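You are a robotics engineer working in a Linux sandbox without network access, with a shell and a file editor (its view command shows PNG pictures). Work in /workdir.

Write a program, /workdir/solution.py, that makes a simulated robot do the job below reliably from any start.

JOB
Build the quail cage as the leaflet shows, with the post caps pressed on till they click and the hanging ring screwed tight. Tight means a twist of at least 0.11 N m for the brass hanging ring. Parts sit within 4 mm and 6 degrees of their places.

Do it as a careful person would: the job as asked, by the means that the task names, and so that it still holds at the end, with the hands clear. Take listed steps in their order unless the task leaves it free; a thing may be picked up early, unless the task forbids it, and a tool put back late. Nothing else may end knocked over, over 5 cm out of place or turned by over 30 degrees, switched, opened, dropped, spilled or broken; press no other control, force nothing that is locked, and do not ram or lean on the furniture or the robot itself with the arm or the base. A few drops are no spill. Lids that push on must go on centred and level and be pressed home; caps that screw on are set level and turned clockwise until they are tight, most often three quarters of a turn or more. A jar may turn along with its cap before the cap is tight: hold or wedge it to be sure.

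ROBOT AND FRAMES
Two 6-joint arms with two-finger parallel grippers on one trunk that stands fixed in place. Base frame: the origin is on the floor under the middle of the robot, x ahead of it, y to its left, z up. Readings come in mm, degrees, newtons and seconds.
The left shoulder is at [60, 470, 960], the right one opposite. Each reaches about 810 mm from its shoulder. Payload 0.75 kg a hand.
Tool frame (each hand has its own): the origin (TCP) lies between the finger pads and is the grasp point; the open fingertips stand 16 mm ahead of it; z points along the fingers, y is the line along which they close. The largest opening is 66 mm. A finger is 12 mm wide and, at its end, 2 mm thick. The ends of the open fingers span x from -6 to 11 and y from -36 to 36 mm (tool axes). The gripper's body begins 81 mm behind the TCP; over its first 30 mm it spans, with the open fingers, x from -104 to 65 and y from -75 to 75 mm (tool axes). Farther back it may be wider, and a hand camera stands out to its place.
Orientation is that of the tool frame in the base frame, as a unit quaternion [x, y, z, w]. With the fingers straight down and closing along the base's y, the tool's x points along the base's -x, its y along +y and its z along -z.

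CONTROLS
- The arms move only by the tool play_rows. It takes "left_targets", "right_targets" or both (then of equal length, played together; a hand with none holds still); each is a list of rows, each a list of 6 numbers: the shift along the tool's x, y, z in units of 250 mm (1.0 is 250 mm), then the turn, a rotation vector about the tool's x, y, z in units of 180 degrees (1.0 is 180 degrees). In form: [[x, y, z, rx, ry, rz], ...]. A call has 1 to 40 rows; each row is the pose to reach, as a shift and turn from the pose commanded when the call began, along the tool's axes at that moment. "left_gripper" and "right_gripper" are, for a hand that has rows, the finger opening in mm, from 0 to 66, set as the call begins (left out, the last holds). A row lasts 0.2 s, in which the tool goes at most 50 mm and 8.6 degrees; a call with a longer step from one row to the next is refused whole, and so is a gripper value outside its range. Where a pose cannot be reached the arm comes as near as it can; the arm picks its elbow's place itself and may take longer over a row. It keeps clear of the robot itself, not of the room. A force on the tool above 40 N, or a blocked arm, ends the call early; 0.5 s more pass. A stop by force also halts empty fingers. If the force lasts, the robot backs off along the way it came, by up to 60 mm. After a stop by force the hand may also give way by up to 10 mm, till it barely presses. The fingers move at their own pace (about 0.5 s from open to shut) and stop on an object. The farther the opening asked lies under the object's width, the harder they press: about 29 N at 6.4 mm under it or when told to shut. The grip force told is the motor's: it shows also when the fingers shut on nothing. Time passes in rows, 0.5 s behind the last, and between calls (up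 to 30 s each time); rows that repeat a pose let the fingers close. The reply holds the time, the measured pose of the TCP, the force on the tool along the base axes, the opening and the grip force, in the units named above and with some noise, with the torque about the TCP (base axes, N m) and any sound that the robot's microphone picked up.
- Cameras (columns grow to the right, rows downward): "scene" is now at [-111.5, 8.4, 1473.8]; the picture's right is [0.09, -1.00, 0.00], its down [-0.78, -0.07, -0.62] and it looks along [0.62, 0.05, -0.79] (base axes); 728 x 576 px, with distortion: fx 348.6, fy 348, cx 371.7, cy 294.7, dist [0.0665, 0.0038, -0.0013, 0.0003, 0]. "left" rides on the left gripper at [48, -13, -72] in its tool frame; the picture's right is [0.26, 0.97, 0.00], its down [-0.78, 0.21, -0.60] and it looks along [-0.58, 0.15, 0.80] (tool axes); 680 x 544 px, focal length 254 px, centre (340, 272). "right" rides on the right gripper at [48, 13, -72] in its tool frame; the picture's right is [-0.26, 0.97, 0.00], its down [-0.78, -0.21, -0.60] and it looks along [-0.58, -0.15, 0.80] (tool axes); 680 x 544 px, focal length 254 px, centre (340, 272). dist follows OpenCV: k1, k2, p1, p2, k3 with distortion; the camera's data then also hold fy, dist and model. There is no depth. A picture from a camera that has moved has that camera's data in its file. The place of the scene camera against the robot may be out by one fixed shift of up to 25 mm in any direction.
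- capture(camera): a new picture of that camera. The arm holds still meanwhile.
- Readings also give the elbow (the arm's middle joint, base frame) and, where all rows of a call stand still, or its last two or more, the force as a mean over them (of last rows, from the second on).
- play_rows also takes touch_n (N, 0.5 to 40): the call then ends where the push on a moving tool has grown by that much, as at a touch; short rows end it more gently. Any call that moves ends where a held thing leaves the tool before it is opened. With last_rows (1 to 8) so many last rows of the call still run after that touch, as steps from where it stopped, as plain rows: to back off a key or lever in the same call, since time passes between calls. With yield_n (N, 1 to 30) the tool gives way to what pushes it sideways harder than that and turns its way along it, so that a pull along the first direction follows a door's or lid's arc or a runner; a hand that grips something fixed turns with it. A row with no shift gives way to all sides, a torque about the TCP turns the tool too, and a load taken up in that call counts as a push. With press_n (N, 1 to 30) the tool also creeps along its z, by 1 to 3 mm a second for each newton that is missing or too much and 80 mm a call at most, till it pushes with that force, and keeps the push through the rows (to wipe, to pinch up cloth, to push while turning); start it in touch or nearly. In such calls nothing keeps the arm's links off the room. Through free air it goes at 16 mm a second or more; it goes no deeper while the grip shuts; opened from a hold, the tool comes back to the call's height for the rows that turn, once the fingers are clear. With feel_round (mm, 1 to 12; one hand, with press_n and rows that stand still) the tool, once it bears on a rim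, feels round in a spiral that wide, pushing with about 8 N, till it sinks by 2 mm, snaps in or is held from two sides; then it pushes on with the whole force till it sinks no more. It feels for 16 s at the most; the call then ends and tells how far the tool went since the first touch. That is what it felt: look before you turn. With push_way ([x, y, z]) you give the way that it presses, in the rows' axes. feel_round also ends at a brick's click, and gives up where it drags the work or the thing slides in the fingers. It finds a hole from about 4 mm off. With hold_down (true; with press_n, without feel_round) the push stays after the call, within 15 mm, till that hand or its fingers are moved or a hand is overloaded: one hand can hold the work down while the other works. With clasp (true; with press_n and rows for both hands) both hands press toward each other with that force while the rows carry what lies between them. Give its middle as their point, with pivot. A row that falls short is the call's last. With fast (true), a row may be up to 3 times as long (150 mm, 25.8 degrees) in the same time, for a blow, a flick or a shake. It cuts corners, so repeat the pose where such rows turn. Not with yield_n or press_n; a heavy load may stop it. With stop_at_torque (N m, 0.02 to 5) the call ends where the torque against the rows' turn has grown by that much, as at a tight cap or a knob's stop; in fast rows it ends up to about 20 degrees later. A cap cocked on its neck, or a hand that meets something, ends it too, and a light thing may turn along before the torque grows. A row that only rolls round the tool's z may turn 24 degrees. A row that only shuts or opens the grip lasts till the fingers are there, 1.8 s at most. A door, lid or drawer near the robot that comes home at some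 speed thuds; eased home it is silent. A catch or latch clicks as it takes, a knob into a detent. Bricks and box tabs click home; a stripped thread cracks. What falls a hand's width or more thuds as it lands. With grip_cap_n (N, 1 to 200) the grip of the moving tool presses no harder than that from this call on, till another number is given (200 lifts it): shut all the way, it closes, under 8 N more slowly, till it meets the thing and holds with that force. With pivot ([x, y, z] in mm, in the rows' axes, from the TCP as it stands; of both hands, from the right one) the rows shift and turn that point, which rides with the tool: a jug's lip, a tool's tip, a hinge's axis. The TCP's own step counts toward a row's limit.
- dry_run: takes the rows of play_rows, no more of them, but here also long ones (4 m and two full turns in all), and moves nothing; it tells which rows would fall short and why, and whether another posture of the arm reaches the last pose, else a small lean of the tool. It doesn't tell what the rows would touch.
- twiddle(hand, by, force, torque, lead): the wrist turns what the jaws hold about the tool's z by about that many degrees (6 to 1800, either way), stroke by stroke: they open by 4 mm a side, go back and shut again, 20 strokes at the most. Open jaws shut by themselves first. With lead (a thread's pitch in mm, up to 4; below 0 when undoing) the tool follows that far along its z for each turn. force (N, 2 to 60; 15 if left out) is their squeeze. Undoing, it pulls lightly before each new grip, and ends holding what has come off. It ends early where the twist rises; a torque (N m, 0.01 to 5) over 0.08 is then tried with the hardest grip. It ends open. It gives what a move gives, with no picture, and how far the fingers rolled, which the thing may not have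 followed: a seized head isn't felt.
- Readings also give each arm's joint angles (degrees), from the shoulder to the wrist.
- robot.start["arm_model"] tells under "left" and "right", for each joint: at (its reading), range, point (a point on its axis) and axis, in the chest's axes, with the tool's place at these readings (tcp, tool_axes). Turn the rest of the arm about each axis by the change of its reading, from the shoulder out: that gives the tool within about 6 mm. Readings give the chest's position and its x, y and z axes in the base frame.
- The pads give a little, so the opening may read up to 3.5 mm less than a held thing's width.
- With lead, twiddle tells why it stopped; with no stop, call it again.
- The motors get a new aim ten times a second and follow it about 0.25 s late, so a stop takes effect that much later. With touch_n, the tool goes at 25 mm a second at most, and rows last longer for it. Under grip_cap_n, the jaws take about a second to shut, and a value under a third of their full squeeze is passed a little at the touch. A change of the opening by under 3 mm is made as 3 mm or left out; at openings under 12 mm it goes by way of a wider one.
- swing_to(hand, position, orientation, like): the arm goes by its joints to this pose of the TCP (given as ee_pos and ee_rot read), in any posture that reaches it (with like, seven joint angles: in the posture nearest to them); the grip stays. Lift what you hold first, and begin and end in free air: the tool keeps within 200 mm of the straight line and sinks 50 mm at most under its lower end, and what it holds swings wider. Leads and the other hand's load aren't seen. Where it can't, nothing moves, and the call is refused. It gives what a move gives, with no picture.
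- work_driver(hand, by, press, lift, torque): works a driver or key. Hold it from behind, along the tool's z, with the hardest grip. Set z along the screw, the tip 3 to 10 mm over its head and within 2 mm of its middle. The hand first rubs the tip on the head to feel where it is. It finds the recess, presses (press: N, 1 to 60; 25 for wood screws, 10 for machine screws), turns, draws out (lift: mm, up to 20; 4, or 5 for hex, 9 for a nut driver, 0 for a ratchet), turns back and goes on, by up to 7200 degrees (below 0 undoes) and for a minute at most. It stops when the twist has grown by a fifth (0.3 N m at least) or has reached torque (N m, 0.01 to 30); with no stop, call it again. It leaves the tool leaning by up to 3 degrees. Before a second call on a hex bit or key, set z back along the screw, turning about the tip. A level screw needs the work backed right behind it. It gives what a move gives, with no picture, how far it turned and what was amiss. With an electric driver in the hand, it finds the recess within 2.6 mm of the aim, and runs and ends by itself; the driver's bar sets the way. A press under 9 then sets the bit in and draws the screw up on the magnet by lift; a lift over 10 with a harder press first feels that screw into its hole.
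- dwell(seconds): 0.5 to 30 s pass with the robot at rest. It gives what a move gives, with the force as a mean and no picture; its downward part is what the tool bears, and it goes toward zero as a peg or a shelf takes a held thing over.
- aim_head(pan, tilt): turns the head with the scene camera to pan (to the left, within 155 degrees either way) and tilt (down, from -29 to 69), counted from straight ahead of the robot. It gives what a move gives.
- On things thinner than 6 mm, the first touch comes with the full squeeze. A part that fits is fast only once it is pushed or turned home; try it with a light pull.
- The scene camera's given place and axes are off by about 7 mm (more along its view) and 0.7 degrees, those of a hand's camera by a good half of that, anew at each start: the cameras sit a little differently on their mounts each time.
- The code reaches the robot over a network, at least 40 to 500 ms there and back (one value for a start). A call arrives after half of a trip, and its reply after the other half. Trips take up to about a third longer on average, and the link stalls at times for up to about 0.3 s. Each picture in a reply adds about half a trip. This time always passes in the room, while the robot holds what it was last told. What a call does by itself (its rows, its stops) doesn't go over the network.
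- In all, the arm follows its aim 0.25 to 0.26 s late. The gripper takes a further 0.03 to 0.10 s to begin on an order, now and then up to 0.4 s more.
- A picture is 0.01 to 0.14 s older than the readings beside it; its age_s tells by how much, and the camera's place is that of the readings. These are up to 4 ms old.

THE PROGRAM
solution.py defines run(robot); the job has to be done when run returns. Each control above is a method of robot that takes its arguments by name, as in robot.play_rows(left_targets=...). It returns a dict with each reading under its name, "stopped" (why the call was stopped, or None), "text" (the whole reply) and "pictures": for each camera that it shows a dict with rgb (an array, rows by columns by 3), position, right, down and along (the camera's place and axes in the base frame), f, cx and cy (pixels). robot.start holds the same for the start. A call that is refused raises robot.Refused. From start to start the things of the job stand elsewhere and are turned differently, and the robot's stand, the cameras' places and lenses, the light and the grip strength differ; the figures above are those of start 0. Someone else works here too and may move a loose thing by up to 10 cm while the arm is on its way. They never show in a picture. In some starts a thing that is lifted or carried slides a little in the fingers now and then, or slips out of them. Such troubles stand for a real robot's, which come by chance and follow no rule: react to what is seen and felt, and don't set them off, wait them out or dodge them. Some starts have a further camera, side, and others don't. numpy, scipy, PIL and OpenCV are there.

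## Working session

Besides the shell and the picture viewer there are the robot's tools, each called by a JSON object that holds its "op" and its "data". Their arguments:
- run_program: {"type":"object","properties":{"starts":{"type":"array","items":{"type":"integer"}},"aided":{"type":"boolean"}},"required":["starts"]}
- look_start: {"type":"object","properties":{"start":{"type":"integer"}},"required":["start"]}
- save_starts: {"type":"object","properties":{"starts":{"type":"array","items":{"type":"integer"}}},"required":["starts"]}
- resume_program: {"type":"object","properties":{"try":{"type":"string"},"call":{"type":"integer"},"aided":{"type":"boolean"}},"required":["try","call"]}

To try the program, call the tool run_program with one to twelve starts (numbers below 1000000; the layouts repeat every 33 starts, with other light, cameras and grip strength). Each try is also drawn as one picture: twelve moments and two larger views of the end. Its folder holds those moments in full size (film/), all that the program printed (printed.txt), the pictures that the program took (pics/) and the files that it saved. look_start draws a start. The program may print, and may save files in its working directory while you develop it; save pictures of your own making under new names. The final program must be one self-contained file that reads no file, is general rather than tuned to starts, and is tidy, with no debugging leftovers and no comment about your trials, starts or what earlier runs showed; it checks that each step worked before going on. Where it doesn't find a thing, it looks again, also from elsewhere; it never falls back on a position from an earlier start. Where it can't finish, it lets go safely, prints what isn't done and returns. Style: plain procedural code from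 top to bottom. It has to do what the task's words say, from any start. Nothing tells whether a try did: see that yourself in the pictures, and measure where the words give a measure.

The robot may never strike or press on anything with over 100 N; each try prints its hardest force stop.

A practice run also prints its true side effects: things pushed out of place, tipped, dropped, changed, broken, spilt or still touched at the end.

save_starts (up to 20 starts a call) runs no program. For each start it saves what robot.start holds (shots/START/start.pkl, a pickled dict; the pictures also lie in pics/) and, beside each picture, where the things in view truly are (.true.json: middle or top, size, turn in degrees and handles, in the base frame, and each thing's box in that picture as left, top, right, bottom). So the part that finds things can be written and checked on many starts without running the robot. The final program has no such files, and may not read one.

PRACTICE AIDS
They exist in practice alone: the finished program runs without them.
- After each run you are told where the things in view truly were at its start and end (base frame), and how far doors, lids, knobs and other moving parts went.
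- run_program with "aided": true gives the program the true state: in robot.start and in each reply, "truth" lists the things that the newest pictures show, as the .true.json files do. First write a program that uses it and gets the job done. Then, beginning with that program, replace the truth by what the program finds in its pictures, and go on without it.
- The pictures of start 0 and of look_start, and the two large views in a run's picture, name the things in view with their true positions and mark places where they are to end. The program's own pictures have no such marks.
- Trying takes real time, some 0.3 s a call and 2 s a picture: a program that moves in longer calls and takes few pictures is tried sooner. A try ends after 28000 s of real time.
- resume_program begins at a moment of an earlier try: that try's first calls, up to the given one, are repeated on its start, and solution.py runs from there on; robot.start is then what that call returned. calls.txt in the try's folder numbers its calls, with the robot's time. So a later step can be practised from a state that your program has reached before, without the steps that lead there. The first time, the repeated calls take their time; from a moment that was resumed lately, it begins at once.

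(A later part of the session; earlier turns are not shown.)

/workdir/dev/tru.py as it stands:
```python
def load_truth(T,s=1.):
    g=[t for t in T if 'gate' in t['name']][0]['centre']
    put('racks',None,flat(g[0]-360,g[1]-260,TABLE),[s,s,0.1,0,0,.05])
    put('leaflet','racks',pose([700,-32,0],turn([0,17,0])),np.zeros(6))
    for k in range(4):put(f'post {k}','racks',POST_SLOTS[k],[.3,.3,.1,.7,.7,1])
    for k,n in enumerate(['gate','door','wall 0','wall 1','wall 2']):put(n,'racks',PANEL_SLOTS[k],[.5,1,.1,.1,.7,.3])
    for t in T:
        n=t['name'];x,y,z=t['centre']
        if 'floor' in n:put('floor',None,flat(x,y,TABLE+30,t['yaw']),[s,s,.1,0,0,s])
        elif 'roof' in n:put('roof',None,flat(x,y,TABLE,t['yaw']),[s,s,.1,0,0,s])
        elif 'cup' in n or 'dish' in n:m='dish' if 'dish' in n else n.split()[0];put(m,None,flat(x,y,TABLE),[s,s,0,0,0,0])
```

```bash
cd /workdir && cat src/e_look.py src/f_find.py; cat dev/t2.py; cat build.sh; cat dev/p1.py
```

```text
# ---------------------------------------------------------------- looking

PAD_X = 2.7  # the middle of the pads in the tool's frame
TIPS = [(PAD_X, 0, 12)]
SLIP = np.array([0.8, 0.15, 0.8, 0.4, 1.0, 0.3])  # how a part may shift in the fingers between two looks
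NUDGE = np.array([1.0, 1.0, 0.1, 0.1, 0.1, 1.5])  # and how on the table


def capture(camera):
    data = W.robot.capture(camera=camera)["pictures"][camera]
    if camera in HANDS:
        q = backward(camera, camera_pose(data) @ inv(W.arm[camera].mount), False)
        if q is not None and np.abs(q - W.arm[camera].q).max() < 3:
            note_joints(camera, q)
    return data


def take_pictures(cameras):
    W.pics = [develop(camera, data) for camera, data in [(camera, capture(camera)) for camera in cameras]]


def refit(names):
    """Fits the racks and these bodies to the last pictures. Returns each body's best share of edges found, or None
    where it was not in view; W.shares has them for each camera."""
    names, W.shares = ["racks"] + names, {}
    for pic in W.pics:
        groups = [("racks", [name for name in names if not holder(name)], 5.0)]
        if "floor" in names:
            groups.append(("floor", with_riders("floor"), 1.2))
        for root, group, least_sway in groups:
            view = joint_view(pic, where(pic.eye), group)
            if len(view.u) > 20:
                W.x += search(pic, view, locate(root)[1] - locate(pic.eye)[1], least_sway)
        cage = with_riders("floor") if "floor" in names else []
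        W.shares[pic.camera] = {name: fit(pic, name, aligned=name in cage) for name in names}
    return {name: best_share(name) for name in names}


def best_share(name):
    return max((shares[name] for shares in W.shares.values() if shares.get(name) is not None), default=None)


def group_share(name):
    """The middling share of a body and its riders."""
    shares = [share for share in map(best_share, with_riders(name)) if share is not None]
    return np.median(shares) if shares else None


def holder(name):
    return next((hand for hand in HANDS if W.arm[hand].held == name), None)


def agreement(name):
    """Grows with each edge of a body and its riders that the last pictures show, and falls with each that is not."""
    total = 0.0
    for pic in W.pics:
        view = joint_view(pic, where(pic.eye), with_riders(name))
        if len(view.u):
            offset, clear = edge_offsets(pic, view, 1.0)
            total += np.sum(((clear > 0) & (np.abs(offset) < 1)) - 0.4)
    return total


def slide_plane(name):
    """The plane (x and y of a frame) in which a body may have slid, by how much (mm, mm, degrees), and how well
    its pose is known once the slide has been found."""
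    M, parent = where(name), W.bodies[name].parent
    if parent is None:
        return pose(middle_ball(name, M)[0, :3]), np.array([8, 8, 10]), 2 * NUDGE
    normal, middle, spread, rest = M[:3, 1], M[:3, 3], (breadth(name) / 4, 2, 3), np.ones(6)
    if parent in HANDS:
        normal, middle, spread, rest = where(parent)[:3, 1], carry(where(parent), TIPS[0]), (13, 4, 15), 2 * SLIP + 1
    down = unit(cross(normal, cross(normal, UP + 1e-3)))
    return pose(middle, np.c_[down, cross(normal, down), normal]), np.array(spread), rest


def slid(name):
    """The pose that fits the last pictures best if a body has slid a good way, or None if it has not."""
    (frame, spread, _), views = slide_plane(name), []
    for pic in W.pics:
        view = joint_view(pic, where(pic.eye), with_riders(name))
        edge_on = abs(unit(where(pic.eye)[:3, 3] - frame[:3, 3]) @ frame[:3, 2]) < 0.3
        if len(view.u) >= 12 and not (name in PANELS and edge_on):
            views.append((pic, thinned(view, 130)))
    guesses = W.dice.normal(size=(1500, 3)) * W.dice.uniform(0.3, 1.5, (1500, 1)) * spread
    for blur in (4, 2, 2, 1, 1) if views else ():
        guesses[0] = 0
        merit = -0.004 * np.square(guesses / spread).sum(1) - bool(holder(name)) * (np.abs(guesses[:, 0] - 10) > 14)
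        cos, sin = np.cos(np.radians(guesses[:, 2:])), np.sin(np.radians(guesses[:, 2:]))
        for pic, view in views:
            x, y, z = carry(inv(frame), view.points).T
            moved = np.stack([cos * x - sin * y + guesses[:, :1], sin * x + cos * y + guesses[:, 1:2], 0 * cos + z], -1)
            u = project(pic, inv(frame) @ where(pic.eye), moved)
            merit += ((edge_scores(pic, view, u, blur) - 0.3) * inside(pic, u)).sum(1) / 130
        best = guesses[np.argsort(-merit)[:12]]
        guesses = np.vstack([guesses[:1], best, np.repeat(best, 25, 0) + 0.6 * blur * W.dice.normal(size=(300, 3))])
    if not views or np.abs(best[0]).max() < 2:
        return None
    return frame @ flat(*best[0, :2], 0, best[0, 2]) @ inv(frame) @ where(name)


def look(cameras, names, suspects=()):
    """Takes pictures and fits these bodies. For each of the suspects it also tries whether it has been jolted or
    has slid."""
    take_pictures(cameras)
    before = belief()
    refit(names)
    for name in suspects:
        for guess in (where, slid):
            poor = any(share[name] is not None and share[name] < 0.6 for share in W.shares.values())
            wanted = not found(group_share(name), 0.62) if name == "floor" else poor or guess is slid
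            M = guess(name) if wanted else None
            if M is not None:
                stayed, score, local = belief(), agreement(name), inv(where(W.bodies[name].parent)) @ M
                believe(*before)
                shift(name, local, slide_plane(name)[2])
                changed = belief()
                refit(names)
                if found(group_share(name)) and agreement(name) > max(score, 0) * 1.1 + 5:
                    before = changed
                else:
                    believe(*stayed)
    return {name: best_share(name) for name in names}


def found(share, least=0.45):
    return share is not None and share >= least


def unsure(hand):
    """How far (mm) the tool may be from where it is thought to be among the things."""
    J = speeds(locate(hand)[1] - locate("racks")[1], where(hand)[:3, 3])
    return np.trace(J @ W.P @ J.T) ** 0.5


def camera_at(hand, place, target, row, roll):
    """The tool pose that has the camera at this place, seeing the target in this row of its picture."""
    lens, mount = W.arm[hand].lens, W.arm[hand].mount
    ray = unit(mount[:3, :3] @ [0, (row - lens.centre[1]) / lens.f, 1])
    sight = unit(target - place)
    frames = [np.c_[a, unit(cross(a, b)), cross(a, unit(cross(a, b)))]
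              for a, b in ((sight, (SHOULDER[hand] - target) * [1, 1, 0] - 300 * UP), (ray, np.array([1.0, 0, 0])))]
    R = frames[0] @ turn([roll, 0, 0]) @ frames[1].T
    return pose(place - R @ mount[:3, 3], R)


def viewpoints(hand, target, world, other, distances=(150, 330), rises=(10, 75), count=28):
    """Postures, clear of everything, from which the hand's camera sees the target."""
    home, postures = np.degrees(np.arctan2(*(SHOULDER[hand] - target)[1::-1])), []
    on_tool = tool_balls(hand, 66) + [0, 0, 0, 1.5 * unsure(hand)]
    for _ in range(400 + 30 * count):
        azimuth, rise = home + W.dice.uniform(-110, 110), W.dice.uniform(*rises)
        place = target + W.dice.uniform(*distances) * turn([0, 0, azimuth]) @ turn([0, -rise, 0])[:, 0]
        q = reach(hand, camera_at(hand, place, target, W.dice.uniform(110, 240), W.dice.uniform(-180, 180)))
        if q is not None and strain(q) < 1.0 and room(hand, q, on_tool, world, other) > 20:
            postures.append(q)
            if len(postures) == count:
                break
    return postures


def doubt(hand, q, name, M, subject, world, balls):
    """How unsure (mm) the subject's points on a body at the pose M would be after a picture from the posture q."""
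    arm = W.arm[hand]
    view = visible_edges(arm.lens, forward(hand, q) @ arm.mount, name, M, world, balls)
    H = information(view, np.minimum(view.contrast / 40, 1)) @ view.row if len(view.u) >= 16 else np.zeros((6, 6))
    spread = inv(inv(subject.sway @ subject.sway.T) + H)
    levers = [speeds(np.eye(6), point) * [[1], [1], [0.5]] for point in subject.points]
    return np.mean([np.trace(S @ spread @ S.T) for S in levers]) ** 0.5


def subject_at(points, frame, spread):
    """Points to be watched, which may be off by shifts along and turns about the frame's axes."""
    shifts = np.vstack([frame[:3, :3], np.zeros((3, 3))])
    return SimpleNamespace(points=points, sway=np.hstack([shifts, twists(frame[:3, 3], frame[:3, :3].T)]) * spread)


def watch(hand, subjects, busy, moved, afresh):
    """Takes a free hand to where its camera best shows the subjects, if afresh from another side than now. busy
    holds the balls of the other arm in each posture that it will take, first the one in which it is watched."""
    world, taken, now = solids(moved=moved), np.vstack(busy), angles(hand)
    poses = {name: moved.get(name, where(name)) for name in subjects}
    target = np.vstack([subject.points for subject in subjects.values()]).mean(0)
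    postures = viewpoints(hand, target, world, taken)
    if W.arm[hand].opening > 60 and room(hand, now, tool_balls(hand), world, taken) > 14:
        postures.append(now)

    def sight(q):
        return unit(((forward(hand, q) @ W.arm[hand].mount)[:3, 3] - target) * [1, 1, 0])

    def cost(q):
        doubts = [doubt(hand, q, name, poses[name], subject, world, busy[0]) for name, subject in subjects.items()]
        stale = (sight(q) @ sight(now)) ** 2 if afresh else 0.08 * (q is not now)
        return np.mean(doubts) + 0.0004 * np.abs(q - now).sum() + 0.1 * strain(q) + stale

    for q in sorted(postures, key=cost)[:6]:
        if q is now:
            return
        path = route(hand, q, 66)
        if path is not None:
            return drive(hand, path, opening=66)
    park(hand)


# ---------------------------------------------------------------- finding things

TABLE_TOP = np.array([[240.0, -600.0], [770.0, 630.0]])  # corners of the part that is searched, in the racks' frame
LYING = {"cap": pose([-15, 0, 9.7], turn([0, 86.2, 0])), "ring": pose([-22, 0, 15.5], turn([0, 105.5, 0])) @ flat(0, 0, 0, 90),
         "post": pose([-75, 0, 11], turn([0, 90, 0])),
         **{name: pose([0, h / 2, 3], turn([90, 0, 0])) for name, h in PANEL_HEIGHT.items()}}
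STANDING = {"floor": 360, "roof": 90, "ring": 180, "cap": 0, "dish": 0, "blue": 0, "yellow": 0}  # looks alike after
TINTS = dict(floor="walnut", roof="crimson", dish="sand", blue="blue", yellow="yellow", cap="brass", ring="brass",
             post="walnut", wall="beech", gate="red", door="teal")
CUBE = np.array([corner + z * UP for corner in QUARTERS for z in (-1, 1)])
DRUM = np.vstack([spokes(12) + z * UP for z in (-1, 1)])


def missing(names):
    return [name for name in names if not known(name)]


def breadth(name):
    """The greatest extent of a part."""
    return np.ptp(W.shapes[kind(name)].hull, axis=0).max()


def covered(pic, C):
    """Mask of the pixels that known things, the fingers or the other arm cover."""
    mask, world = pic.hidden.astype(np.uint8), solids()
    hulls = [middle + ((DRUM if round_ else CUBE) * (half + 2.5)) @ axes.T
             for middle, axes, half, round_ in zip(world.middle, world.axes, world.half, world.round)]
    hulls += [ball[:3] + ball[3] * spokes(8) @ C[:3, :3].T for ball in arm_balls_seen(pic.camera)]
    for hull in hulls:
        if ((hull - C[:3, 3]) @ C[:3, 2]).max() > 10:
            cv2.fillConvexPoly(mask, cv2.convexHull(np.clip(project(pic, C, hull), -9000, 9000).astype(np.int32)), 1)
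    return cv2.dilate(mask, np.ones((3, 3), np.uint8)) > 0


def blobs(pic, name):
    """Places on the table where the picture shows the part's colour and no known thing explains it."""
    C, grey = where(pic.eye), np.diff(np.log(np.add(COLOURS["table"], 8)))
    tint = np.diff(np.log(np.maximum(cv2.GaussianBlur(pic.rgb, (0, 0), 0.8), 0) + 8), axis=2) - grey
    wanted = np.diff(np.log(np.add(COLOURS[TINTS[kind(name)]], 8))) - grey
    along = tint @ unit(wanted)
    mask = (along > 0.45 * norm(wanted)) & (along > 0.88 * norm(tint, axis=2)) & (pic.rgb.max(2) > 35)
    rows, columns = np.nonzero(mask & ~covered(pic, C))
    points = carry(inv(where("racks")), back_project(pic, C, np.c_[columns, rows], TABLE + 15))[:, :2]
    on_table, mask = ((points > TABLE_TOP[0] - 15) & (points < TABLE_TOP[1])).all(1), np.zeros(mask.shape, np.uint8)
    mask[rows[on_table], columns[on_table]] = 1
    _, _, stats, middles = cv2.connectedComponentsWithStats(cv2.morphologyEx(mask, cv2.MORPH_CLOSE, np.ones((3, 3))))
    spots = back_project(pic, C, middles[1:], TABLE + 15)
    sides = np.sqrt(stats[1:, 4]) * ((spots - C[:3, 3]) @ C[:3, 2]) / pic.f
    return [spots[k] for k in np.argsort(-sides)[:6] if sides[k] > 0.17 * breadth(name) and stats[k + 1, 4] > 6]


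def shifts_within(reach_x, reach_y, step):
    return np.array([(x, y, 0) for x in np.arange(-reach_x, reach_x + step, step)
                     for y in np.arange(-reach_y, reach_y + step, step)])


def best_shift(pic, C, view, shifts, blur, count):
    """The best score of a view's edges over these shifts in the room, and that shift."""
    view = thinned(view, count)
    scores = edge_scores(pic, view, project(pic, C, view.points + shifts[:, None]), blur).mean(1)
    return scores.max(), shifts[scores.argmax()]


def scan(pic, name, spot):
    """Tries the part in each way that it can lie near a spot. Returns the best score and pose."""
    C, size, balls = where(pic.eye), breadth(name), arm_balls_seen(pic.camera)
    scale = (spot - C[:3, 3]) @ C[:3, 2] / pic.f
    if size / scale < 19:
        return 0, None
    blur = 1 if size / scale < 45 else 2 if size / scale < 130 else 4
    step, best = max(1.6 * blur * scale, size / 40), (0, None)
    rests = [(LYING[kind(name)], 360)] if kind(name) in LYING else []
    rests += [(pose(FLOOR * (name == "floor") * UP), STANDING[kind(name)])] if kind(name) in STANDING else []
    shifts = shifts_within(0.2 * size + 8, 0.2 * size + 8, step)
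    for rest, period in rests:
        for yaw in np.arange(0, period + 1e-3, np.degrees(2 * step / size)):
            put(name, None, flat(*spot[:2], TABLE, yaw) @ rest, np.zeros(6))
            view = visible_edges(pic, C, name, where(name), solids(), balls)
            if len(view.u) >= 16:
                score, shift = best_shift(pic, C, view, shifts, blur, 80)
                best = max(best, (score, pose(shift) @ where(name)), key=lambda guess: guess[0])
    W.bodies[name].present = False
    return best


def discover(pic, names):
    """Looks for the missing ones of these parts in a picture, first where they rested last. Returns the spots of
    their colours."""
    spots, guesses = [], []
    for name in missing(names):
        for parent, local in W.rests.get(name, ()):
            if not known(name) and (parent is not None or vacant(name, local)):
                put(name, parent, local, NUDGE if parent is None else np.ones(6))
                W.bodies[name].present = found(fit(pic, name, 0.55), 0.55) and agreement(name) > 10
    for name in {kind(name): name for name in missing(names)}.values():
        for spot in blobs(pic, name):
            spots.append(spot)
            guesses.append((*scan(pic, name, spot), kind(name)))
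    for score, M, sort in sorted(guesses, key=lambda guess: -guess[0]):
        wanted = [name for name in missing(names) if kind(name) == sort]
        if score > 0.4 and wanted and vacant(wanted[0], M):
            far = 40 if pic.camera == "scene" else 5
            put(wanted[0], None, M, [far, far, 0.2, 0.1, 0.1, 5])
            W.bodies[wanted[0]].present = found(fit(pic, wanted[0], 0.55), 0.55)
    return spots


def middle_ball(name, M):
    points = W.shapes[kind(name)].hull
    return np.array([[*carry(M, (points.min(0) + points.max(0)) / 2), 2]])


def vacant(name, M):
    """Whether no known thing lies where this part is thought to be."""
    ball = middle_ball(name, M)
    return gaps(solids(), ball)[0] > 0 and all(
        norm((middle_ball(other, where(other)) - ball)[0, :2]) > (breadth(name) + breadth(other)) / 3
        for other in SMALL if known(other) and name in SMALL)


def find_racks(pic):
    """Finds the racks, with the posts and panels on them, in a picture of the scene camera."""
    put("racks", None, flat(25, 40, TABLE), np.zeros(6))
    put("leaflet", "racks", pose([700, -32, 0], turn([0, 17, 0])), np.zeros(6))
    for name, slot in zip(POSTS + PANELS, POST_SLOTS + PANEL_SLOTS):
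        put(name, "racks", slot, [0.4, 0.4, 0.1, 0.8, 0.8, 1.2] if name in POSTS else [0.6, 1.2, 0.1, 0.1, 1, 0.4])
    C, names = where(pic.eye), ["racks"] + POSTS + PANELS
    for shifts, blur in ((shifts_within(120, 220, 7), 2), (shifts_within(14, 14, 2), 1)):
        score, shift = best_shift(pic, C, joint_view(pic, C, names), shifts, blur, 300)
        put("racks", None, pose(shift) @ where("racks"), [40, 40, 0.1, 0, 0, 0.1])
    return score > 0.25 and found(fit(pic, "racks", 0.4), 0.4)


def cells_seen(pic, C, cells):
    u, near = project(pic, C, cells), norm(cells - C[:3, 3], axis=1) < 430
    k = np.clip(u, 0, pic.size - 1).astype(int)
    return near & inside(pic, u, 25) & ((cells - C[:3, 3]) @ C[:3, 2] > 60) & ~covered(pic, C)[k[:, 1], k[:, 0]]


def in_full_view(pic, name):
    C, hull = where(pic.eye), carry(where(name), W.shapes[kind(name)].hull)
    clear = first_hits(C[:3, 3], hull, solids(without=name), arm_balls_seen(pic.camera))[0]
    distance = norm(hull - C[:3, 3], axis=1)
    return (inside(pic, project(pic, C, hull), 15) & (clear > distance) & (distance < 380)).mean() > 0.9


def go_over(hands, cells, weight):
    """Takes one of these hands to where its camera sees most of the weighted cells, and returns that hand."""
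    world, options = solids(), []
    for hand in hands:
        arm, other, now = W.arm[hand], other_balls(hand), angles(hand)
        chance = weight * (norm(cells - SHOULDER[hand], axis=1) < 800) + 1e-9
        for cell in W.dice.choice(cells, 10, p=chance / chance.sum()):
            for q in viewpoints(hand, cell, world, other, (220, 390), (45, 88), 3):
                worth = weight[cells_seen(arm.lens, forward(hand, q) @ arm.mount, cells)].sum()
                options.append((worth / (1 + np.abs(q - now).sum() / 600 + 0.5 * strain(q)), hand, q))
    for _, hand, q in sorted(options, key=lambda option: -option[0])[:8]:
        path = route(hand, q, 66)
        if path is not None:
            drive(hand, path, opening=66)
            return hand
    raise Trouble("no way to a view of the table")


def revisit(name):
    """Looks for a lost part where it has rested on the cage, or was to rest."""
    for parent, local in W.rests.get(name, ()):
        if "floor" in family_line(parent) and not known(name):
            put(name, parent, local, np.ones(6))
            point = where(name)[:3, 3]
            hand = min(HANDS, key=lambda side: (bool(W.arm[side].held), norm(point - SHOULDER[side])))
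            watch(hand, {name: subject_at([point], where(name), [2, 2, 4, 1, 1, 1])}, [other_balls(hand)], {}, True)
            W.bodies[name].present = False
            look([hand], landmarks(), ["floor"])
            discover(W.pics[0], [name])


def hunt(names, hints=(), first=()):
    """Looks over the table until these parts are found, first near the hints and first with the hands first."""
    for name in missing(names):
        revisit(name)
    cells = carry(where("racks"), shifts_within(*np.ptp(TABLE_TOP, axis=0) / 2, 16) + [*TABLE_TOP.mean(0), 12])
    cells = cells[gaps(solids(), np.c_[cells, np.full(len(cells), 5)]) > 0]
    fresh, liked, hints = np.ones(len(cells)), np.ones(len(cells)), list(hints)
    for count in range(len(first) + 12):
        if not missing(names) and count >= len(first):
            return
        for hint in hints:
            liked = np.maximum(liked, 40 * np.exp(-0.5 * (norm((cells - hint)[:, :2], axis=1) / 30) ** 2))
        free = [hand for hand in HANDS if not W.arm[hand].held]
        hand = go_over(first[count:count + 1] or free, cells, fresh * liked)
        parts = [name for name in PARTS if known(name) and family_line(name)[-1] not in HANDS]
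        shares, pic = look([hand], parts), W.pics[0]
        hints = []
        if unsure(hand) < 8:
            for name in set(names) & set(parts) - set(POSTS + PANELS):
                if shares[name] is not None and not found(shares[name]):
                    loosen(name, 2 * NUDGE)
                    W.bodies[name].present = found(fit(pic, name)) or not in_full_view(pic, name)
            hints = discover(pic, names)
            fresh[cells_seen(pic, where(pic.eye), cells)] *= 0.08
    if missing(names):
        raise Trouble("not found: " + ", ".join(missing(names)))


def dev_run(robot):
    STOP=os.environ.get('STOP','@STOP@');DV.quiet=@QUIET@
    if not RESUME:
        begin(robot);survey()
        for h in HANDS:say(h,W.x[W.arm[h].offset],W.x[W.bodies[h+' base'].block],W.x[W.bodies[h+' eye'].block])
        say('racks',where('racks')[:2,3],'floor',where('floor')[:2,3],round(yaw_of(where('floor'))),'site',W.site[:2,3],round(yaw_of(W.site)))
    if STOP=='survey':return
    if 'floor' not in W.placed:
        make_room();attempt(draw_floor);W.placed.append('floor')
    if STOP=='floor':return
    for a in W.arm.values():a.home=getattr(a,'home',None)
    try:attempt(place_ring) if STOP=='ring' else build()
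    except Trouble as t:print('STOPPED AS',t);say(traceback.format_exc())
    for hand in sorted(HANDS, key=lambda side: not W.arm[side].held):withdraw(hand)
#!/bin/bash
# build.sh            -> final file;  [STOP=..] [QUIET=0] build.sh main.py [checkpoint] -> development build
cd /workdir
if [ -z "$1" ]; then cat src/*.py | sed -e :a -e '/^\n*$/{$d;N;ba' -e '}' > solution.py
else (cat src/*.py dev/dog.py dev/tru.py dev/hook.py; echo "DOG=${DOG:-4500};RESUME='${2:+/workdir/$2}'"; sed "s/@STOP@/$STOP/;s/@QUIET@/${QUIET:-0}/" $1) > solution.py; fi
python3 -m py_compile solution.py
exec(open('/workdir/dev/off.py').read())
def S(c):return 'NONE' if not c else '%s%.1f t%d%s%s'%(c.hand[0],c.cost,np.degrees(np.arccos(np.clip(-c.grasp.pose[2,2],-1,1)))+.5,' d%d'%c.drop if c.drop else '',(' x%d'%c.grasp.point[0] if c.grasp.point[0] else '')+('L' if abs(c.grasp.pose-c.grasp.taken).max()>1e-6 else ''))
for st in map(int,sys.argv[1:]):
    t=time.time();from_truth(st);W.site=building_place();put('floor',None,W.site,np.zeros(6));out=[]
    for n in WELLS:put(n,'floor',pose([*WELLS[n][:2],-14]),np.zeros(6))
    def do(job):
        c=plan(job);out.append(job.name.replace(' ','')[:1]+':'+S(c));put(job.name,job.base,inv(where(job.base))@job.seats()[c.seat if c else 0],np.zeros(6));W.placed.append(job.name)
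        if c and job.name in POSTS:W.post_at[tmp[0]]=job.name
    place=do
    for k in range(4):
        tmp=[max([c for c in range(4) if c not in W.post_at],key=lambda k: distance_from("right", corner_point(k)))];place_post()
    out=[o for o in out if 'NONE' in o or float(o[3:6])>1.3]
    for s in list(SIDES)[:3]:place_wall(s)
    do(panel_job("gate", SIDES["front"]));do(panel_job("door", SIDES["front"], 46))
    if known('roof'):rp=where('roof')[:2,3].round();do(roof_job())
    else:rp=None;put('roof','floor',pose([0,0,140]),np.zeros(6))
    cc=[{h[0]:round(float(v),1) for h,v in cap_costs(k).items()} for k in range(4)]
    h=nearer_hand('roof');put('ring',None,flat(300,-SENSE[h]*560,TABLE)@LYING['ring'],np.zeros(6));j=side_job('ring',h,from_above);put('ring',None,j.seats()[0],np.zeros(6));j=ring_job(h);out.append('R:'+S(plan(j))+' lean%.1f'%np.degrees(np.arccos(j.seats()[0][2,2])))
    print(st,W.site[:2,3].round(),round(yaw_of(W.site)),rp,*out,'|',*['%s/%s'%(c['l'],c['r']) for c in cc],'%.0fs'%(time.time()-t),flush=True)
```

```bash
cd /workdir && cat dev/off.py | head -90; grep -n "def hand_balls" -A28 src/c_see.py; ls runs/014_start*/ck_* | awk -F/ '{print $2,$3}' | sort -k1,1 -k2.4n | awk '{a[$1]=a[$1]" "$2} END{for(k in a)print k,a[k]}' | cut -c1-300
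```

```text
# offline helpers on top of the real core
import sys,glob,json,pickle,os,time
os.environ['OMP_NUM_THREADS']='1'
for f in sorted(glob.glob('/workdir/src/*.py')): exec(compile(open(f).read(),f,'exec'))
np.set_printoptions(precision=2,suppress=True,linewidth=200)
def loadpic(f):
    d=json.load(open(f[:-4]+'.json'));d['rgb']=cv2.imread(f)[:,:,::-1].copy();return d
def truth(st):
    T={}
    for f in sorted(glob.glob(f'/workdir/shots/{st}/pics/*.true.json')):
        for t in json.load(open(f))['things']:T[t['name'],tuple(t['centre'])]=t
    return list(T.values())
def overlay(pic,names=None,sc=1):
    im=cv2.resize(np.clip(pic.rgb,0,255).astype(np.uint8)[:,:,::-1],None,fx=sc,fy=sc,interpolation=cv2.INTER_CUBIC);C=where(pic.eye);w=solids();b=arm_balls_seen(pic.camera)
    for n in names or [n for n in W.bodies if known(n)]:
        v=visible_edges(pic,C,n,where(n),w,b)
        if not len(v.u):continue
        o,c=edge_offsets(pic,v,1.)
        for p,ok in zip(v.u,(c>0)&(abs(o)<1)):cv2.circle(im,tuple(int(a) for a in np.rint((p+.5)*sc-.5)),1 if sc>1 else 0,(0,255,0) if ok else (255,0,255),-1)
    cs=cv2.findContours(cv2.resize(pic.hidden.astype(np.uint8),None,fx=sc,fy=sc),cv2.RETR_LIST,cv2.CHAIN_APPROX_NONE)[0];cv2.drawContours(im,cs,-1,(0,255,255),1)
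    return im
def sheet(ims,cols,f='/workdir/v/a.png'):
    H=max(i.shape[0] for i in ims);Wd=max(i.shape[1] for i in ims);ims=[cv2.copyMakeBorder(i,0,H-i.shape[0],0,Wd-i.shape[1],0) for i in ims]
    while len(ims)%cols:ims.append(ims[0]*0)
    cv2.imwrite(f,np.vstack([np.hstack(ims[i:i+cols]) for i in range(0,len(ims),cols)]))
def rectify(pic,C,o,ax,ay,xr,yr,sc=6,grid=10):
    xs=np.arange(xr[0],xr[1],1/sc);ys=np.arange(yr[1],yr[0],-1/sc);X,Y=np.meshgrid(xs,ys)
    u=project(pic,C,np.array(o)+X[...,None]*np.array(ax)+Y[...,None]*np.array(ay)).astype(np.float32)
    im=np.clip(cv2.remap(pic.rgb,u,None,cv2.INTER_CUBIC)*1.25,0,255).astype(np.uint8)[:,:,::-1].copy();g=im.copy()
    for x in range(-(-xr[0]//grid)*grid,xr[1],grid):k=int(round((x-xr[0])*sc));cv2.line(g,(k,0),(k,9999),(0,255,0),1);cv2.putText(im,str(x),(k+1,10),0,.35,(0,255,255));cv2.putText(g,str(x),(k+1,10),0,.35,(0,255,255))
    for y in range(-(-yr[0]//grid)*grid,yr[1],grid):k=int(round((yr[1]-y)*sc));cv2.line(g,(0,k),(9999,k),(0,255,0),1);cv2.putText(im,str(y),(0,k-1),0,.35,(0,255,255));cv2.putText(g,str(y),(0,k-1),0,.35,(0,255,255))
    return cv2.addWeighted(im,.7,g,.3,0)
def from_truth(st):
    begin(SimpleNamespace(start=pickle.load(open(f'/workdir/shots/{st}/start.pkl','rb'))));T=truth(st);load_truth(T,.3);return T
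def feed(f,opening=66):
    h=f.split('_')[-1][:-4];d=loadpic(f);q=backward(h,camera_pose(d)@inv(W.arm[h].mount));note_joints(h,q);W.arm[h].opening=opening
    o=OTHER[h];W.arm[o].q=np.array([-30,-30,100,0,90,0.])
    return develop(h,d)
exec(open('/workdir/dev/tru.py').read())
def rundir(run):return glob.glob(f'/workdir/runs/{run}')[0] if glob.glob(f'/workdir/runs/{run}') else glob.glob(f'/workdir/runs/{run}*')[0]
def picfiles(d):
    caps=[int(l.split()[0]) for l in open(d+'/calls.txt') if 'capture' in l];fs=[f for f in sorted(glob.glob(d+'/pics/*.png'),key=lambda f:int(f.split('/')[-1].split('_')[0])) if '/000_' not in f]
    return dict(zip(caps[::-1],fs[::-1]))
def serve(d,n,cams):
    F=picfiles(d);P={c:loadpic(F[n-len(cams)+1+i]) for i,c in enumerate(cams)}
    W.robot=SimpleNamespace(capture=lambda camera:dict(pictures=P))
def load_ck(run,n=None):
    d=rundir(run);n=n or max(int(f.split('_')[-1][:-4]) for f in glob.glob(d+'/ck_*.pkl'))
    vars(W).update(pickle.load(open(f'{d}/ck_{n}.pkl','rb'))[1]);W.shapes=make_shapes();W.grasps=make_grasps();W.pics=[]
def load_state(run,n,reorder=0):
    """state saved before the look that ended with call n; redoes that look and returns its shares"""
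    d=rundir(run);n,st,cams,names,suspects=pickle.load(open(f'{d}/st_{n}.pkl','rb'));vars(W).update(st);W.shapes=make_shapes();W.grasps=make_grasps()
    if reorder:names=list(dict.fromkeys([a for a in landmarks() if a in names]+names))
    serve(d,n,cams);return look(cams,names,suspects)
def looks(run):return sorted(int(f.split('_')[-1][:-4]) for f in glob.glob(rundir(run)+'/st_*.pkl'))
def crop(pic,name,R=45,size=300,over=True):
    C=where(pic.eye);m=middle_ball(name,where(name))[0,:3];u0=project(pic,C,m);r=pic.f*R/max((m-C[:3,3])@C[:3,2],30);sc=size/2/r
    im=cv2.warpAffine(np.clip(pic.rgb,0,255).astype(np.uint8)[:,:,::-1].copy(),np.array([[sc,0,size/2-sc*u0[0]],[0,sc,size/2-sc*u0[1]]]),(size,size),flags=cv2.INTER_CUBIC)
    v=visible_edges(pic,C,name,where(name),solids(),arm_balls_seen(pic.camera))
    if len(v.u) and over:
        o,c=edge_offsets(pic,v,1.)
        for u,ok in zip(v.u,(c>0)&(abs(o)<1)):cv2.circle(im,tuple(((u-u0)*sc+size/2).astype(int).tolist()),1,(0,255,0) if ok else (255,0,255),-1)
    return im
399:def hand_balls(hand, opening):
400-    """Balls (middle, radius) that cover the hand, in the tool's frame."""
401-    finger = FINGER_BALLS + [0, opening / 2, 0, 0]
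402-    return np.vstack([finger, finger * [1, -1, 1, 1], HAND_BALLS, [*W.bodies[hand + " eye"].local[:3, 3], 15]])
403-
404-
405-def arm_balls(hand, q, on_tool):
406-    tool, points, _ = links(hand, q)
407-    share = np.linspace(0, 1, 8)[:, None]
408-    tube = np.vstack([points[1] + share[4:] * (points[2] - points[1]), points[2] + share[1:] * (points[3] - points[2])])
409-    return np.vstack([np.c_[carry(tool, on_tool[:, :3]), on_tool[:, 3]], np.c_[tube, np.full(len(tube), 42.0)]])
410-
411-
412-def arm_balls_seen(camera):
413-    return np.vstack([arm_balls(h, angles(h), hand_balls(h, W.arm[h].opening)) for h in HANDS if h != camera])
414-
415-
014_start9  ck_101.pkl ck_119.pkl ck_172.pkl ck_204.pkl ck_21.pkl ck_232.pkl ck_264.pkl ck_313.pkl ck_343.pkl ck_378.pkl ck_41.pkl ck_419.pkl ck_461.pkl ck_499.pkl ck_535.pkl ck_572.pkl ck_59.pkl ck_640.pkl ck_838.pkl
014_start15  ck_109.pkl ck_140.pkl ck_176.pkl ck_20.pkl ck_204.pkl ck_235.pkl ck_266.pkl ck_299.pkl ck_327.pkl ck_365.pkl ck_40.pkl ck_405.pkl ck_446.pkl ck_483.pkl ck_516.pkl ck_549.pkl ck_684.pkl ck_80.pkl
014_start25  ck_125.pkl ck_155.pkl ck_186.pkl ck_225.pkl ck_23.pkl ck_254.pkl ck_295.pkl ck_338.pkl ck_376.pkl ck_41.pkl ck_414.pkl ck_451.pkl ck_487.pkl ck_523.pkl ck_560.pkl ck_59.pkl ck_80.pkl ck_800.pkl ck_95.pkl
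014_start18  ck_17.pkl ck_192.pkl ck_222.pkl ck_255.pkl ck_284.pkl ck_331.pkl ck_36.pkl ck_361.pkl ck_391.pkl ck_428.pkl ck_493.pkl ck_57.pkl ck_75.pkl ck_94.pkl
014_start0  ck_118.pkl ck_146.pkl ck_177.pkl ck_19.pkl ck_207.pkl ck_248.pkl ck_282.pkl ck_318.pkl ck_38.pkl ck_57.pkl ck_604.pkl ck_79.pkl
014_start2  ck_106.pkl ck_196.pkl ck_23.pkl ck_230.pkl ck_282.pkl ck_311.pkl ck_373.pkl ck_405.pkl ck_447.pkl ck_46.pkl ck_485.pkl ck_523.pkl ck_565.pkl ck_63.pkl ck_638.pkl ck_714.pkl ck_752.pkl ck_786.pkl ck_84.pkl ck_998.pkl
014_start4  ck_116.pkl ck_148.pkl ck_190.pkl ck_20.pkl ck_216.pkl ck_248.pkl ck_280.pkl ck_316.pkl ck_348.pkl ck_38.pkl ck_391.pkl ck_431.pkl ck_470.pkl ck_506.pkl ck_545.pkl ck_58.pkl ck_651.pkl ck_78.pkl ck_854.pkl ck_99.pkl
014_start7  ck_127.pkl ck_162.pkl ck_17.pkl ck_224.pkl ck_255.pkl ck_311.pkl ck_343.pkl ck_375.pkl ck_39.pkl ck_403.pkl ck_443.pkl ck_510.pkl ck_552.pkl ck_584.pkl ck_59.pkl ck_618.pkl ck_676.pkl ck_768.pkl
014_start21  ck_134.pkl ck_164.pkl ck_19.pkl ck_195.pkl ck_228.pkl ck_263.pkl ck_297.pkl ck_329.pkl ck_369.pkl ck_404.pkl ck_42.pkl ck_445.pkl ck_476.pkl ck_513.pkl ck_587.pkl ck_63.pkl ck_713.pkl ck_78.pkl
014_start12  ck_101.pkl ck_142.pkl ck_20.pkl ck_37.pkl ck_55.pkl ck_75.pkl
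```

```bash
cd /workdir && cat dev/map.py; cat dev/hook.py
```

```text
exec(open('/workdir/dev/off.py').read())
def plot(size=1.0,title=''):
    im=np.full((int(640*size),int(1300*size),3),235,np.uint8)
    P=lambda p:np.stack([(650-p[...,1])*size,(820-p[...,0])*size],-1).astype(np.int32)
    w=solids()
    for k in np.argsort(w.middle[:,2]+w.half[:,2]):
        h=w.middle[k]+((DRUM if w.round[k] else CUBE)*w.half[k])@w.axes[k].T;c=cv2.convexHull(P(h))
        cv2.fillConvexPoly(im,c,tuple(map(int,w.colour[k][::-1])));cv2.polylines(im,[c],True,(0,0,0),1)
    for n in SMALL:
        if known(n):
            M=where(n);cv2.putText(im,n,tuple(P(M[:3,3]).tolist()),0,.45,(0,0,255));cv2.line(im,tuple(P(M[:3,3]).tolist()),tuple(P(carry(M,[0,0,45])).tolist()),(255,0,0),1)
    if hasattr(W,'site'):
        for M in floor_way()[1::2]+[W.site] if known('floor') else []:cv2.polylines(im,[P(carry(M,105*np.array(QUARTERS)))],True,(0,160,0),1)
    for h in HANDS:
        for b in arm_balls(h,angles(h),tool_balls(h)):cv2.circle(im,tuple(P(b[:3]).tolist()),int(b[3]*size),(150,150,150),1)
    cv2.putText(im,title,(5,15),0,.5,(0,0,0));return im
if __name__=='__main__':
    ims=[]
    for a in sys.argv[1:]:
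        r,n=(a.split(':')+[0])[:2];load_ck(r,int(n));ims.append(plot(.7,a))
    sheet(ims,min(2,len(ims)))
# ---- development instrumentation (never in the final file)
import pickle,time,traceback,os
np.set_printoptions(precision=2,suppress=True,linewidth=200)
DV=SimpleNamespace(n=0,log=[],truth={},last={},t0=time.time(),quiet=False)
class Proxy:
    def __init__(s,r):s.r=r;s.start=r.start;s.Refused=r.Refused
    def __getattr__(s,k):
        def f(**a):
            r=getattr(s.r,k)(**a);DV.n+=1
            if r.get('truth'):
                DV.truth=r['truth']
                for t in DV.truth:
                    if sum(w in t['name'] for w in('floor','cup','dish','gate','door','roof','ring')):
                        o=DV.last.get(t['name']);DV.last[t['name']]=t
                        if o and (norm(np.subtract(o['centre'],t['centre']))>6 or abs(wrap(o['yaw']-t['yaw']))>6) and not any(a.held and TN[kind(a.held)] in t['name'] for a in W.arm.values()):say('MOVED',t['name'],o['centre'],o['yaw'],t['centre'],t['yaw'])
            if r.get('stopped'):say('STOPPED',k,r['stopped'])
            t=r.get('text','')
            for w in('heard','click','thud','crack','sound'):
                if w in t:say('SOUND',[l for l in t.split('\n') if w in l]);break
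            return r
        return f
_print=print
def say(*a):
    with open('log.txt','a') as f:_print(f'[{DV.n} {getattr(W,"reply",{}).get("clock",0):.0f}s]',*a,file=f)
def print(*a,**k):say('PRINT',*a);_print(f'[{DV.n}]',*a,flush=True)
def off6(M,G):return np.r_[(M-G)[:3,3],turn_of(M[:3,:3]@G[:3,:3].T)].round(1)
def wrap_(name,after=None,before=None):
    f=globals()[name]
    def g(*a,**k):
        b=before(*a,**k) if before else None
        r=f(*a,**k)
        if after:after(r,b,*a,**k)
        return r
    globals()[name]=g
def overlay(pic,names=None,sc=1):
    im=cv2.resize(np.clip(pic.rgb,0,255).astype(np.uint8)[:,:,::-1],None,fx=sc,fy=sc,interpolation=cv2.INTER_CUBIC);C=where(pic.eye);w=solids();b=arm_balls_seen(pic.camera)
    for n in names or [n for n in W.bodies if known(n)]:
        v=visible_edges(pic,C,n,where(n),w,b)
        if not len(v.u):continue
        o,c=edge_offsets(pic,v,1.)
        for p,ok in zip(v.u,(c>0)&(abs(o)<1)):cv2.circle(im,tuple(int(a) for a in np.rint((p+.5)*sc-.5)),1 if sc>1 else 0,(0,255,0) if ok else (255,0,255),-1)
    return im
def state():return {k:v for k,v in vars(W).items() if k not in('robot','shapes','grasps','pics','reply')}
def ck(tag):
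    pickle.dump((DV.n,state()),open(f'ck_{DV.n}.pkl','wb'));say('CK',tag,'wall %.0f cpu %.0f'%(time.time()-DV.t0,time.process_time()))
TN=dict(floor='floor',roof='roof',dish='dish',blue='blue',yellow='yellow',post='corner post',wall='wall',gate='gate',door='door',cap='cap',ring='ring')
def tr(names):
    out=[]
    for n in names:
        if not known(n) or len(names)>8:continue
        h=W.shapes[kind(n)].hull;c=carry(where(n),(h.min(0)+h.max(0))/2)
        T=[t for t in DV.truth if TN[kind(n)] in t['name']]
        if T:
            t=min(T,key=lambda t:norm(c-t['centre']))
            if norm(c-t['centre'])<40:out.append(f"{n}{(c-t['centre']).round(1)}t{t['tilt']}/{np.degrees(np.arccos(min(where(n)[2,2],1))):.1f}")
    if out:say('      est-true',*out)
def _look(r,b,cams,names,suspects=()):
    say('look',''.join(c[0] for c in cams),' '.join(f"{k.replace(' ','')}={v*100:.0f}" for k,v in r.items() if v is not None),*[f'{n}:{off6(where(n),M)}' for n,M in b[0].items() if abs(off6(where(n),M)).max()>1.5 and len(names)<12])
    tr(names)
    for i,p in enumerate(W.pics):
        k=DV.n-len(W.pics)+1+i;cv2.imwrite(f'o_{k:04d}.jpg',overlay(p,list(r),2),[1,75])
    open(f'st_{DV.n}.pkl','wb').write(pickle.dumps((DV.n,pickle.loads(b[1]),cams,names,suspects)))
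wrap_('shift',lambda r,b,n,*a:say('    try slid',n,off6(where(n),b)),lambda n,*a:where(n))
wrap_('look',_look,lambda cams,names,suspects=():({n:where(n) for n in names},pickle.dumps(state())))
def _disc(r,b,pic,names):
    new=[n for n in b if known(n)]
    if b:say('  discover',pic.camera,*[f'{n}{where(n)[:3,3].round()}' for n in new],'scans',*DV.scans)
    DV.scans=[]
DV.scans=[]
wrap_('discover',_disc,lambda pic,names:missing(names))
wrap_('scan',lambda r,b,pic,n,s:r[0] and DV.scans.append(f'{n[:3]}{r[0]*100:.0f}'))
def _drive(r,b,hand,path,pace=0,opening=None,free=True):
    a=W.arm[hand];DV.log.append((DV.n,hand,b,a.q.copy(),a.aim.copy(),a.way.copy(),free,a.held,path[-1]-joint_error(hand),W.reply[hand+'_force'],W.reply[hand+'_wrist_torque']))
    if not DV.quiet:say(' ',hand[0],forward(hand,path[-1])[:3,3].round(1),'err',off6(where(hand),forward(hand,path[-1])),'F',W.reply[hand+'_force'],'' if free else 'c')
wrap_('drive',_drive,lambda hand,*a,**k:(W.arm[hand].q.copy(),W.arm[hand].aim.copy()))
wrap_('set_fingers',lambda r,b,h,o:say('  fingers',o,W.arm[h].opening,W.reply[h+'_finger_force']))
wrap_('anchor',lambda r,b,h:say('  anchor',h,W.arm[h].q-W.arm[h].aim))
wrap_('plan',lambda c,b,job,*a:say('plan',job.name,c and (c.hand,float(round(c.cost,2)),'tilt',int(np.degrees(np.arccos(-c.grasp.pose[2,2]))+.5),'w',c.grasp.width,c.grasp.point,'drop',c.drop)))
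wrap_('press',lambda r,b,h,t,f:say('  pressed',f,off6(where(h),t),W.reply[h+'_force'],W.arm[h].opening,'clicks',W.clicks))
wrap_('presser',lambda r,b,n:say('presser',r[0],int(np.degrees(np.arccos(-r[1].pose[2,2]))+.5)))
wrap_('roll_to',lambda r,b,h,*a,**k:say('  roll',a,k,r,'q5 %.0f'%W.arm[h].q[5],off6(where(h),b)[:3],W.reply[h+'_wrist_torque'],W.reply[h+'_force']),lambda h,*a,**k:where(h))
wrap_('sits',lambda r,b,j:j.mates and not holder(j.name) and misfit(j)[0]<60 and say('  sits',j.name,r,np.round(misfit(j),1)))
wrap_('go_on',lambda r,b,*a:say('  go_on %.1f'%r))
wrap_('lower',lambda r,b,*a:say('  lowered to %.1f'%r))
wrap_('attempt',None,lambda f,*a:ck(f.__name__+' '+' '.join(str(getattr(x,'name',x)) for x in a)))
def run(robot):
    _dog(DOG);robot=Proxy(robot)
    try:
        if RESUME:
            DV.n,st=pickle.load(open(RESUME,'rb'));vars(W).update(st);W.robot=robot;W.shapes=make_shapes();W.grasps=make_grasps();W.reply=robot.start
        dev_run(robot)
        print('FINISHED')
    except Exception as e:say(traceback.format_exc());print("END",repr(e))
    finally:
        pickle.dump(DV.log,open('log.pkl','wb'));ck('end')
```

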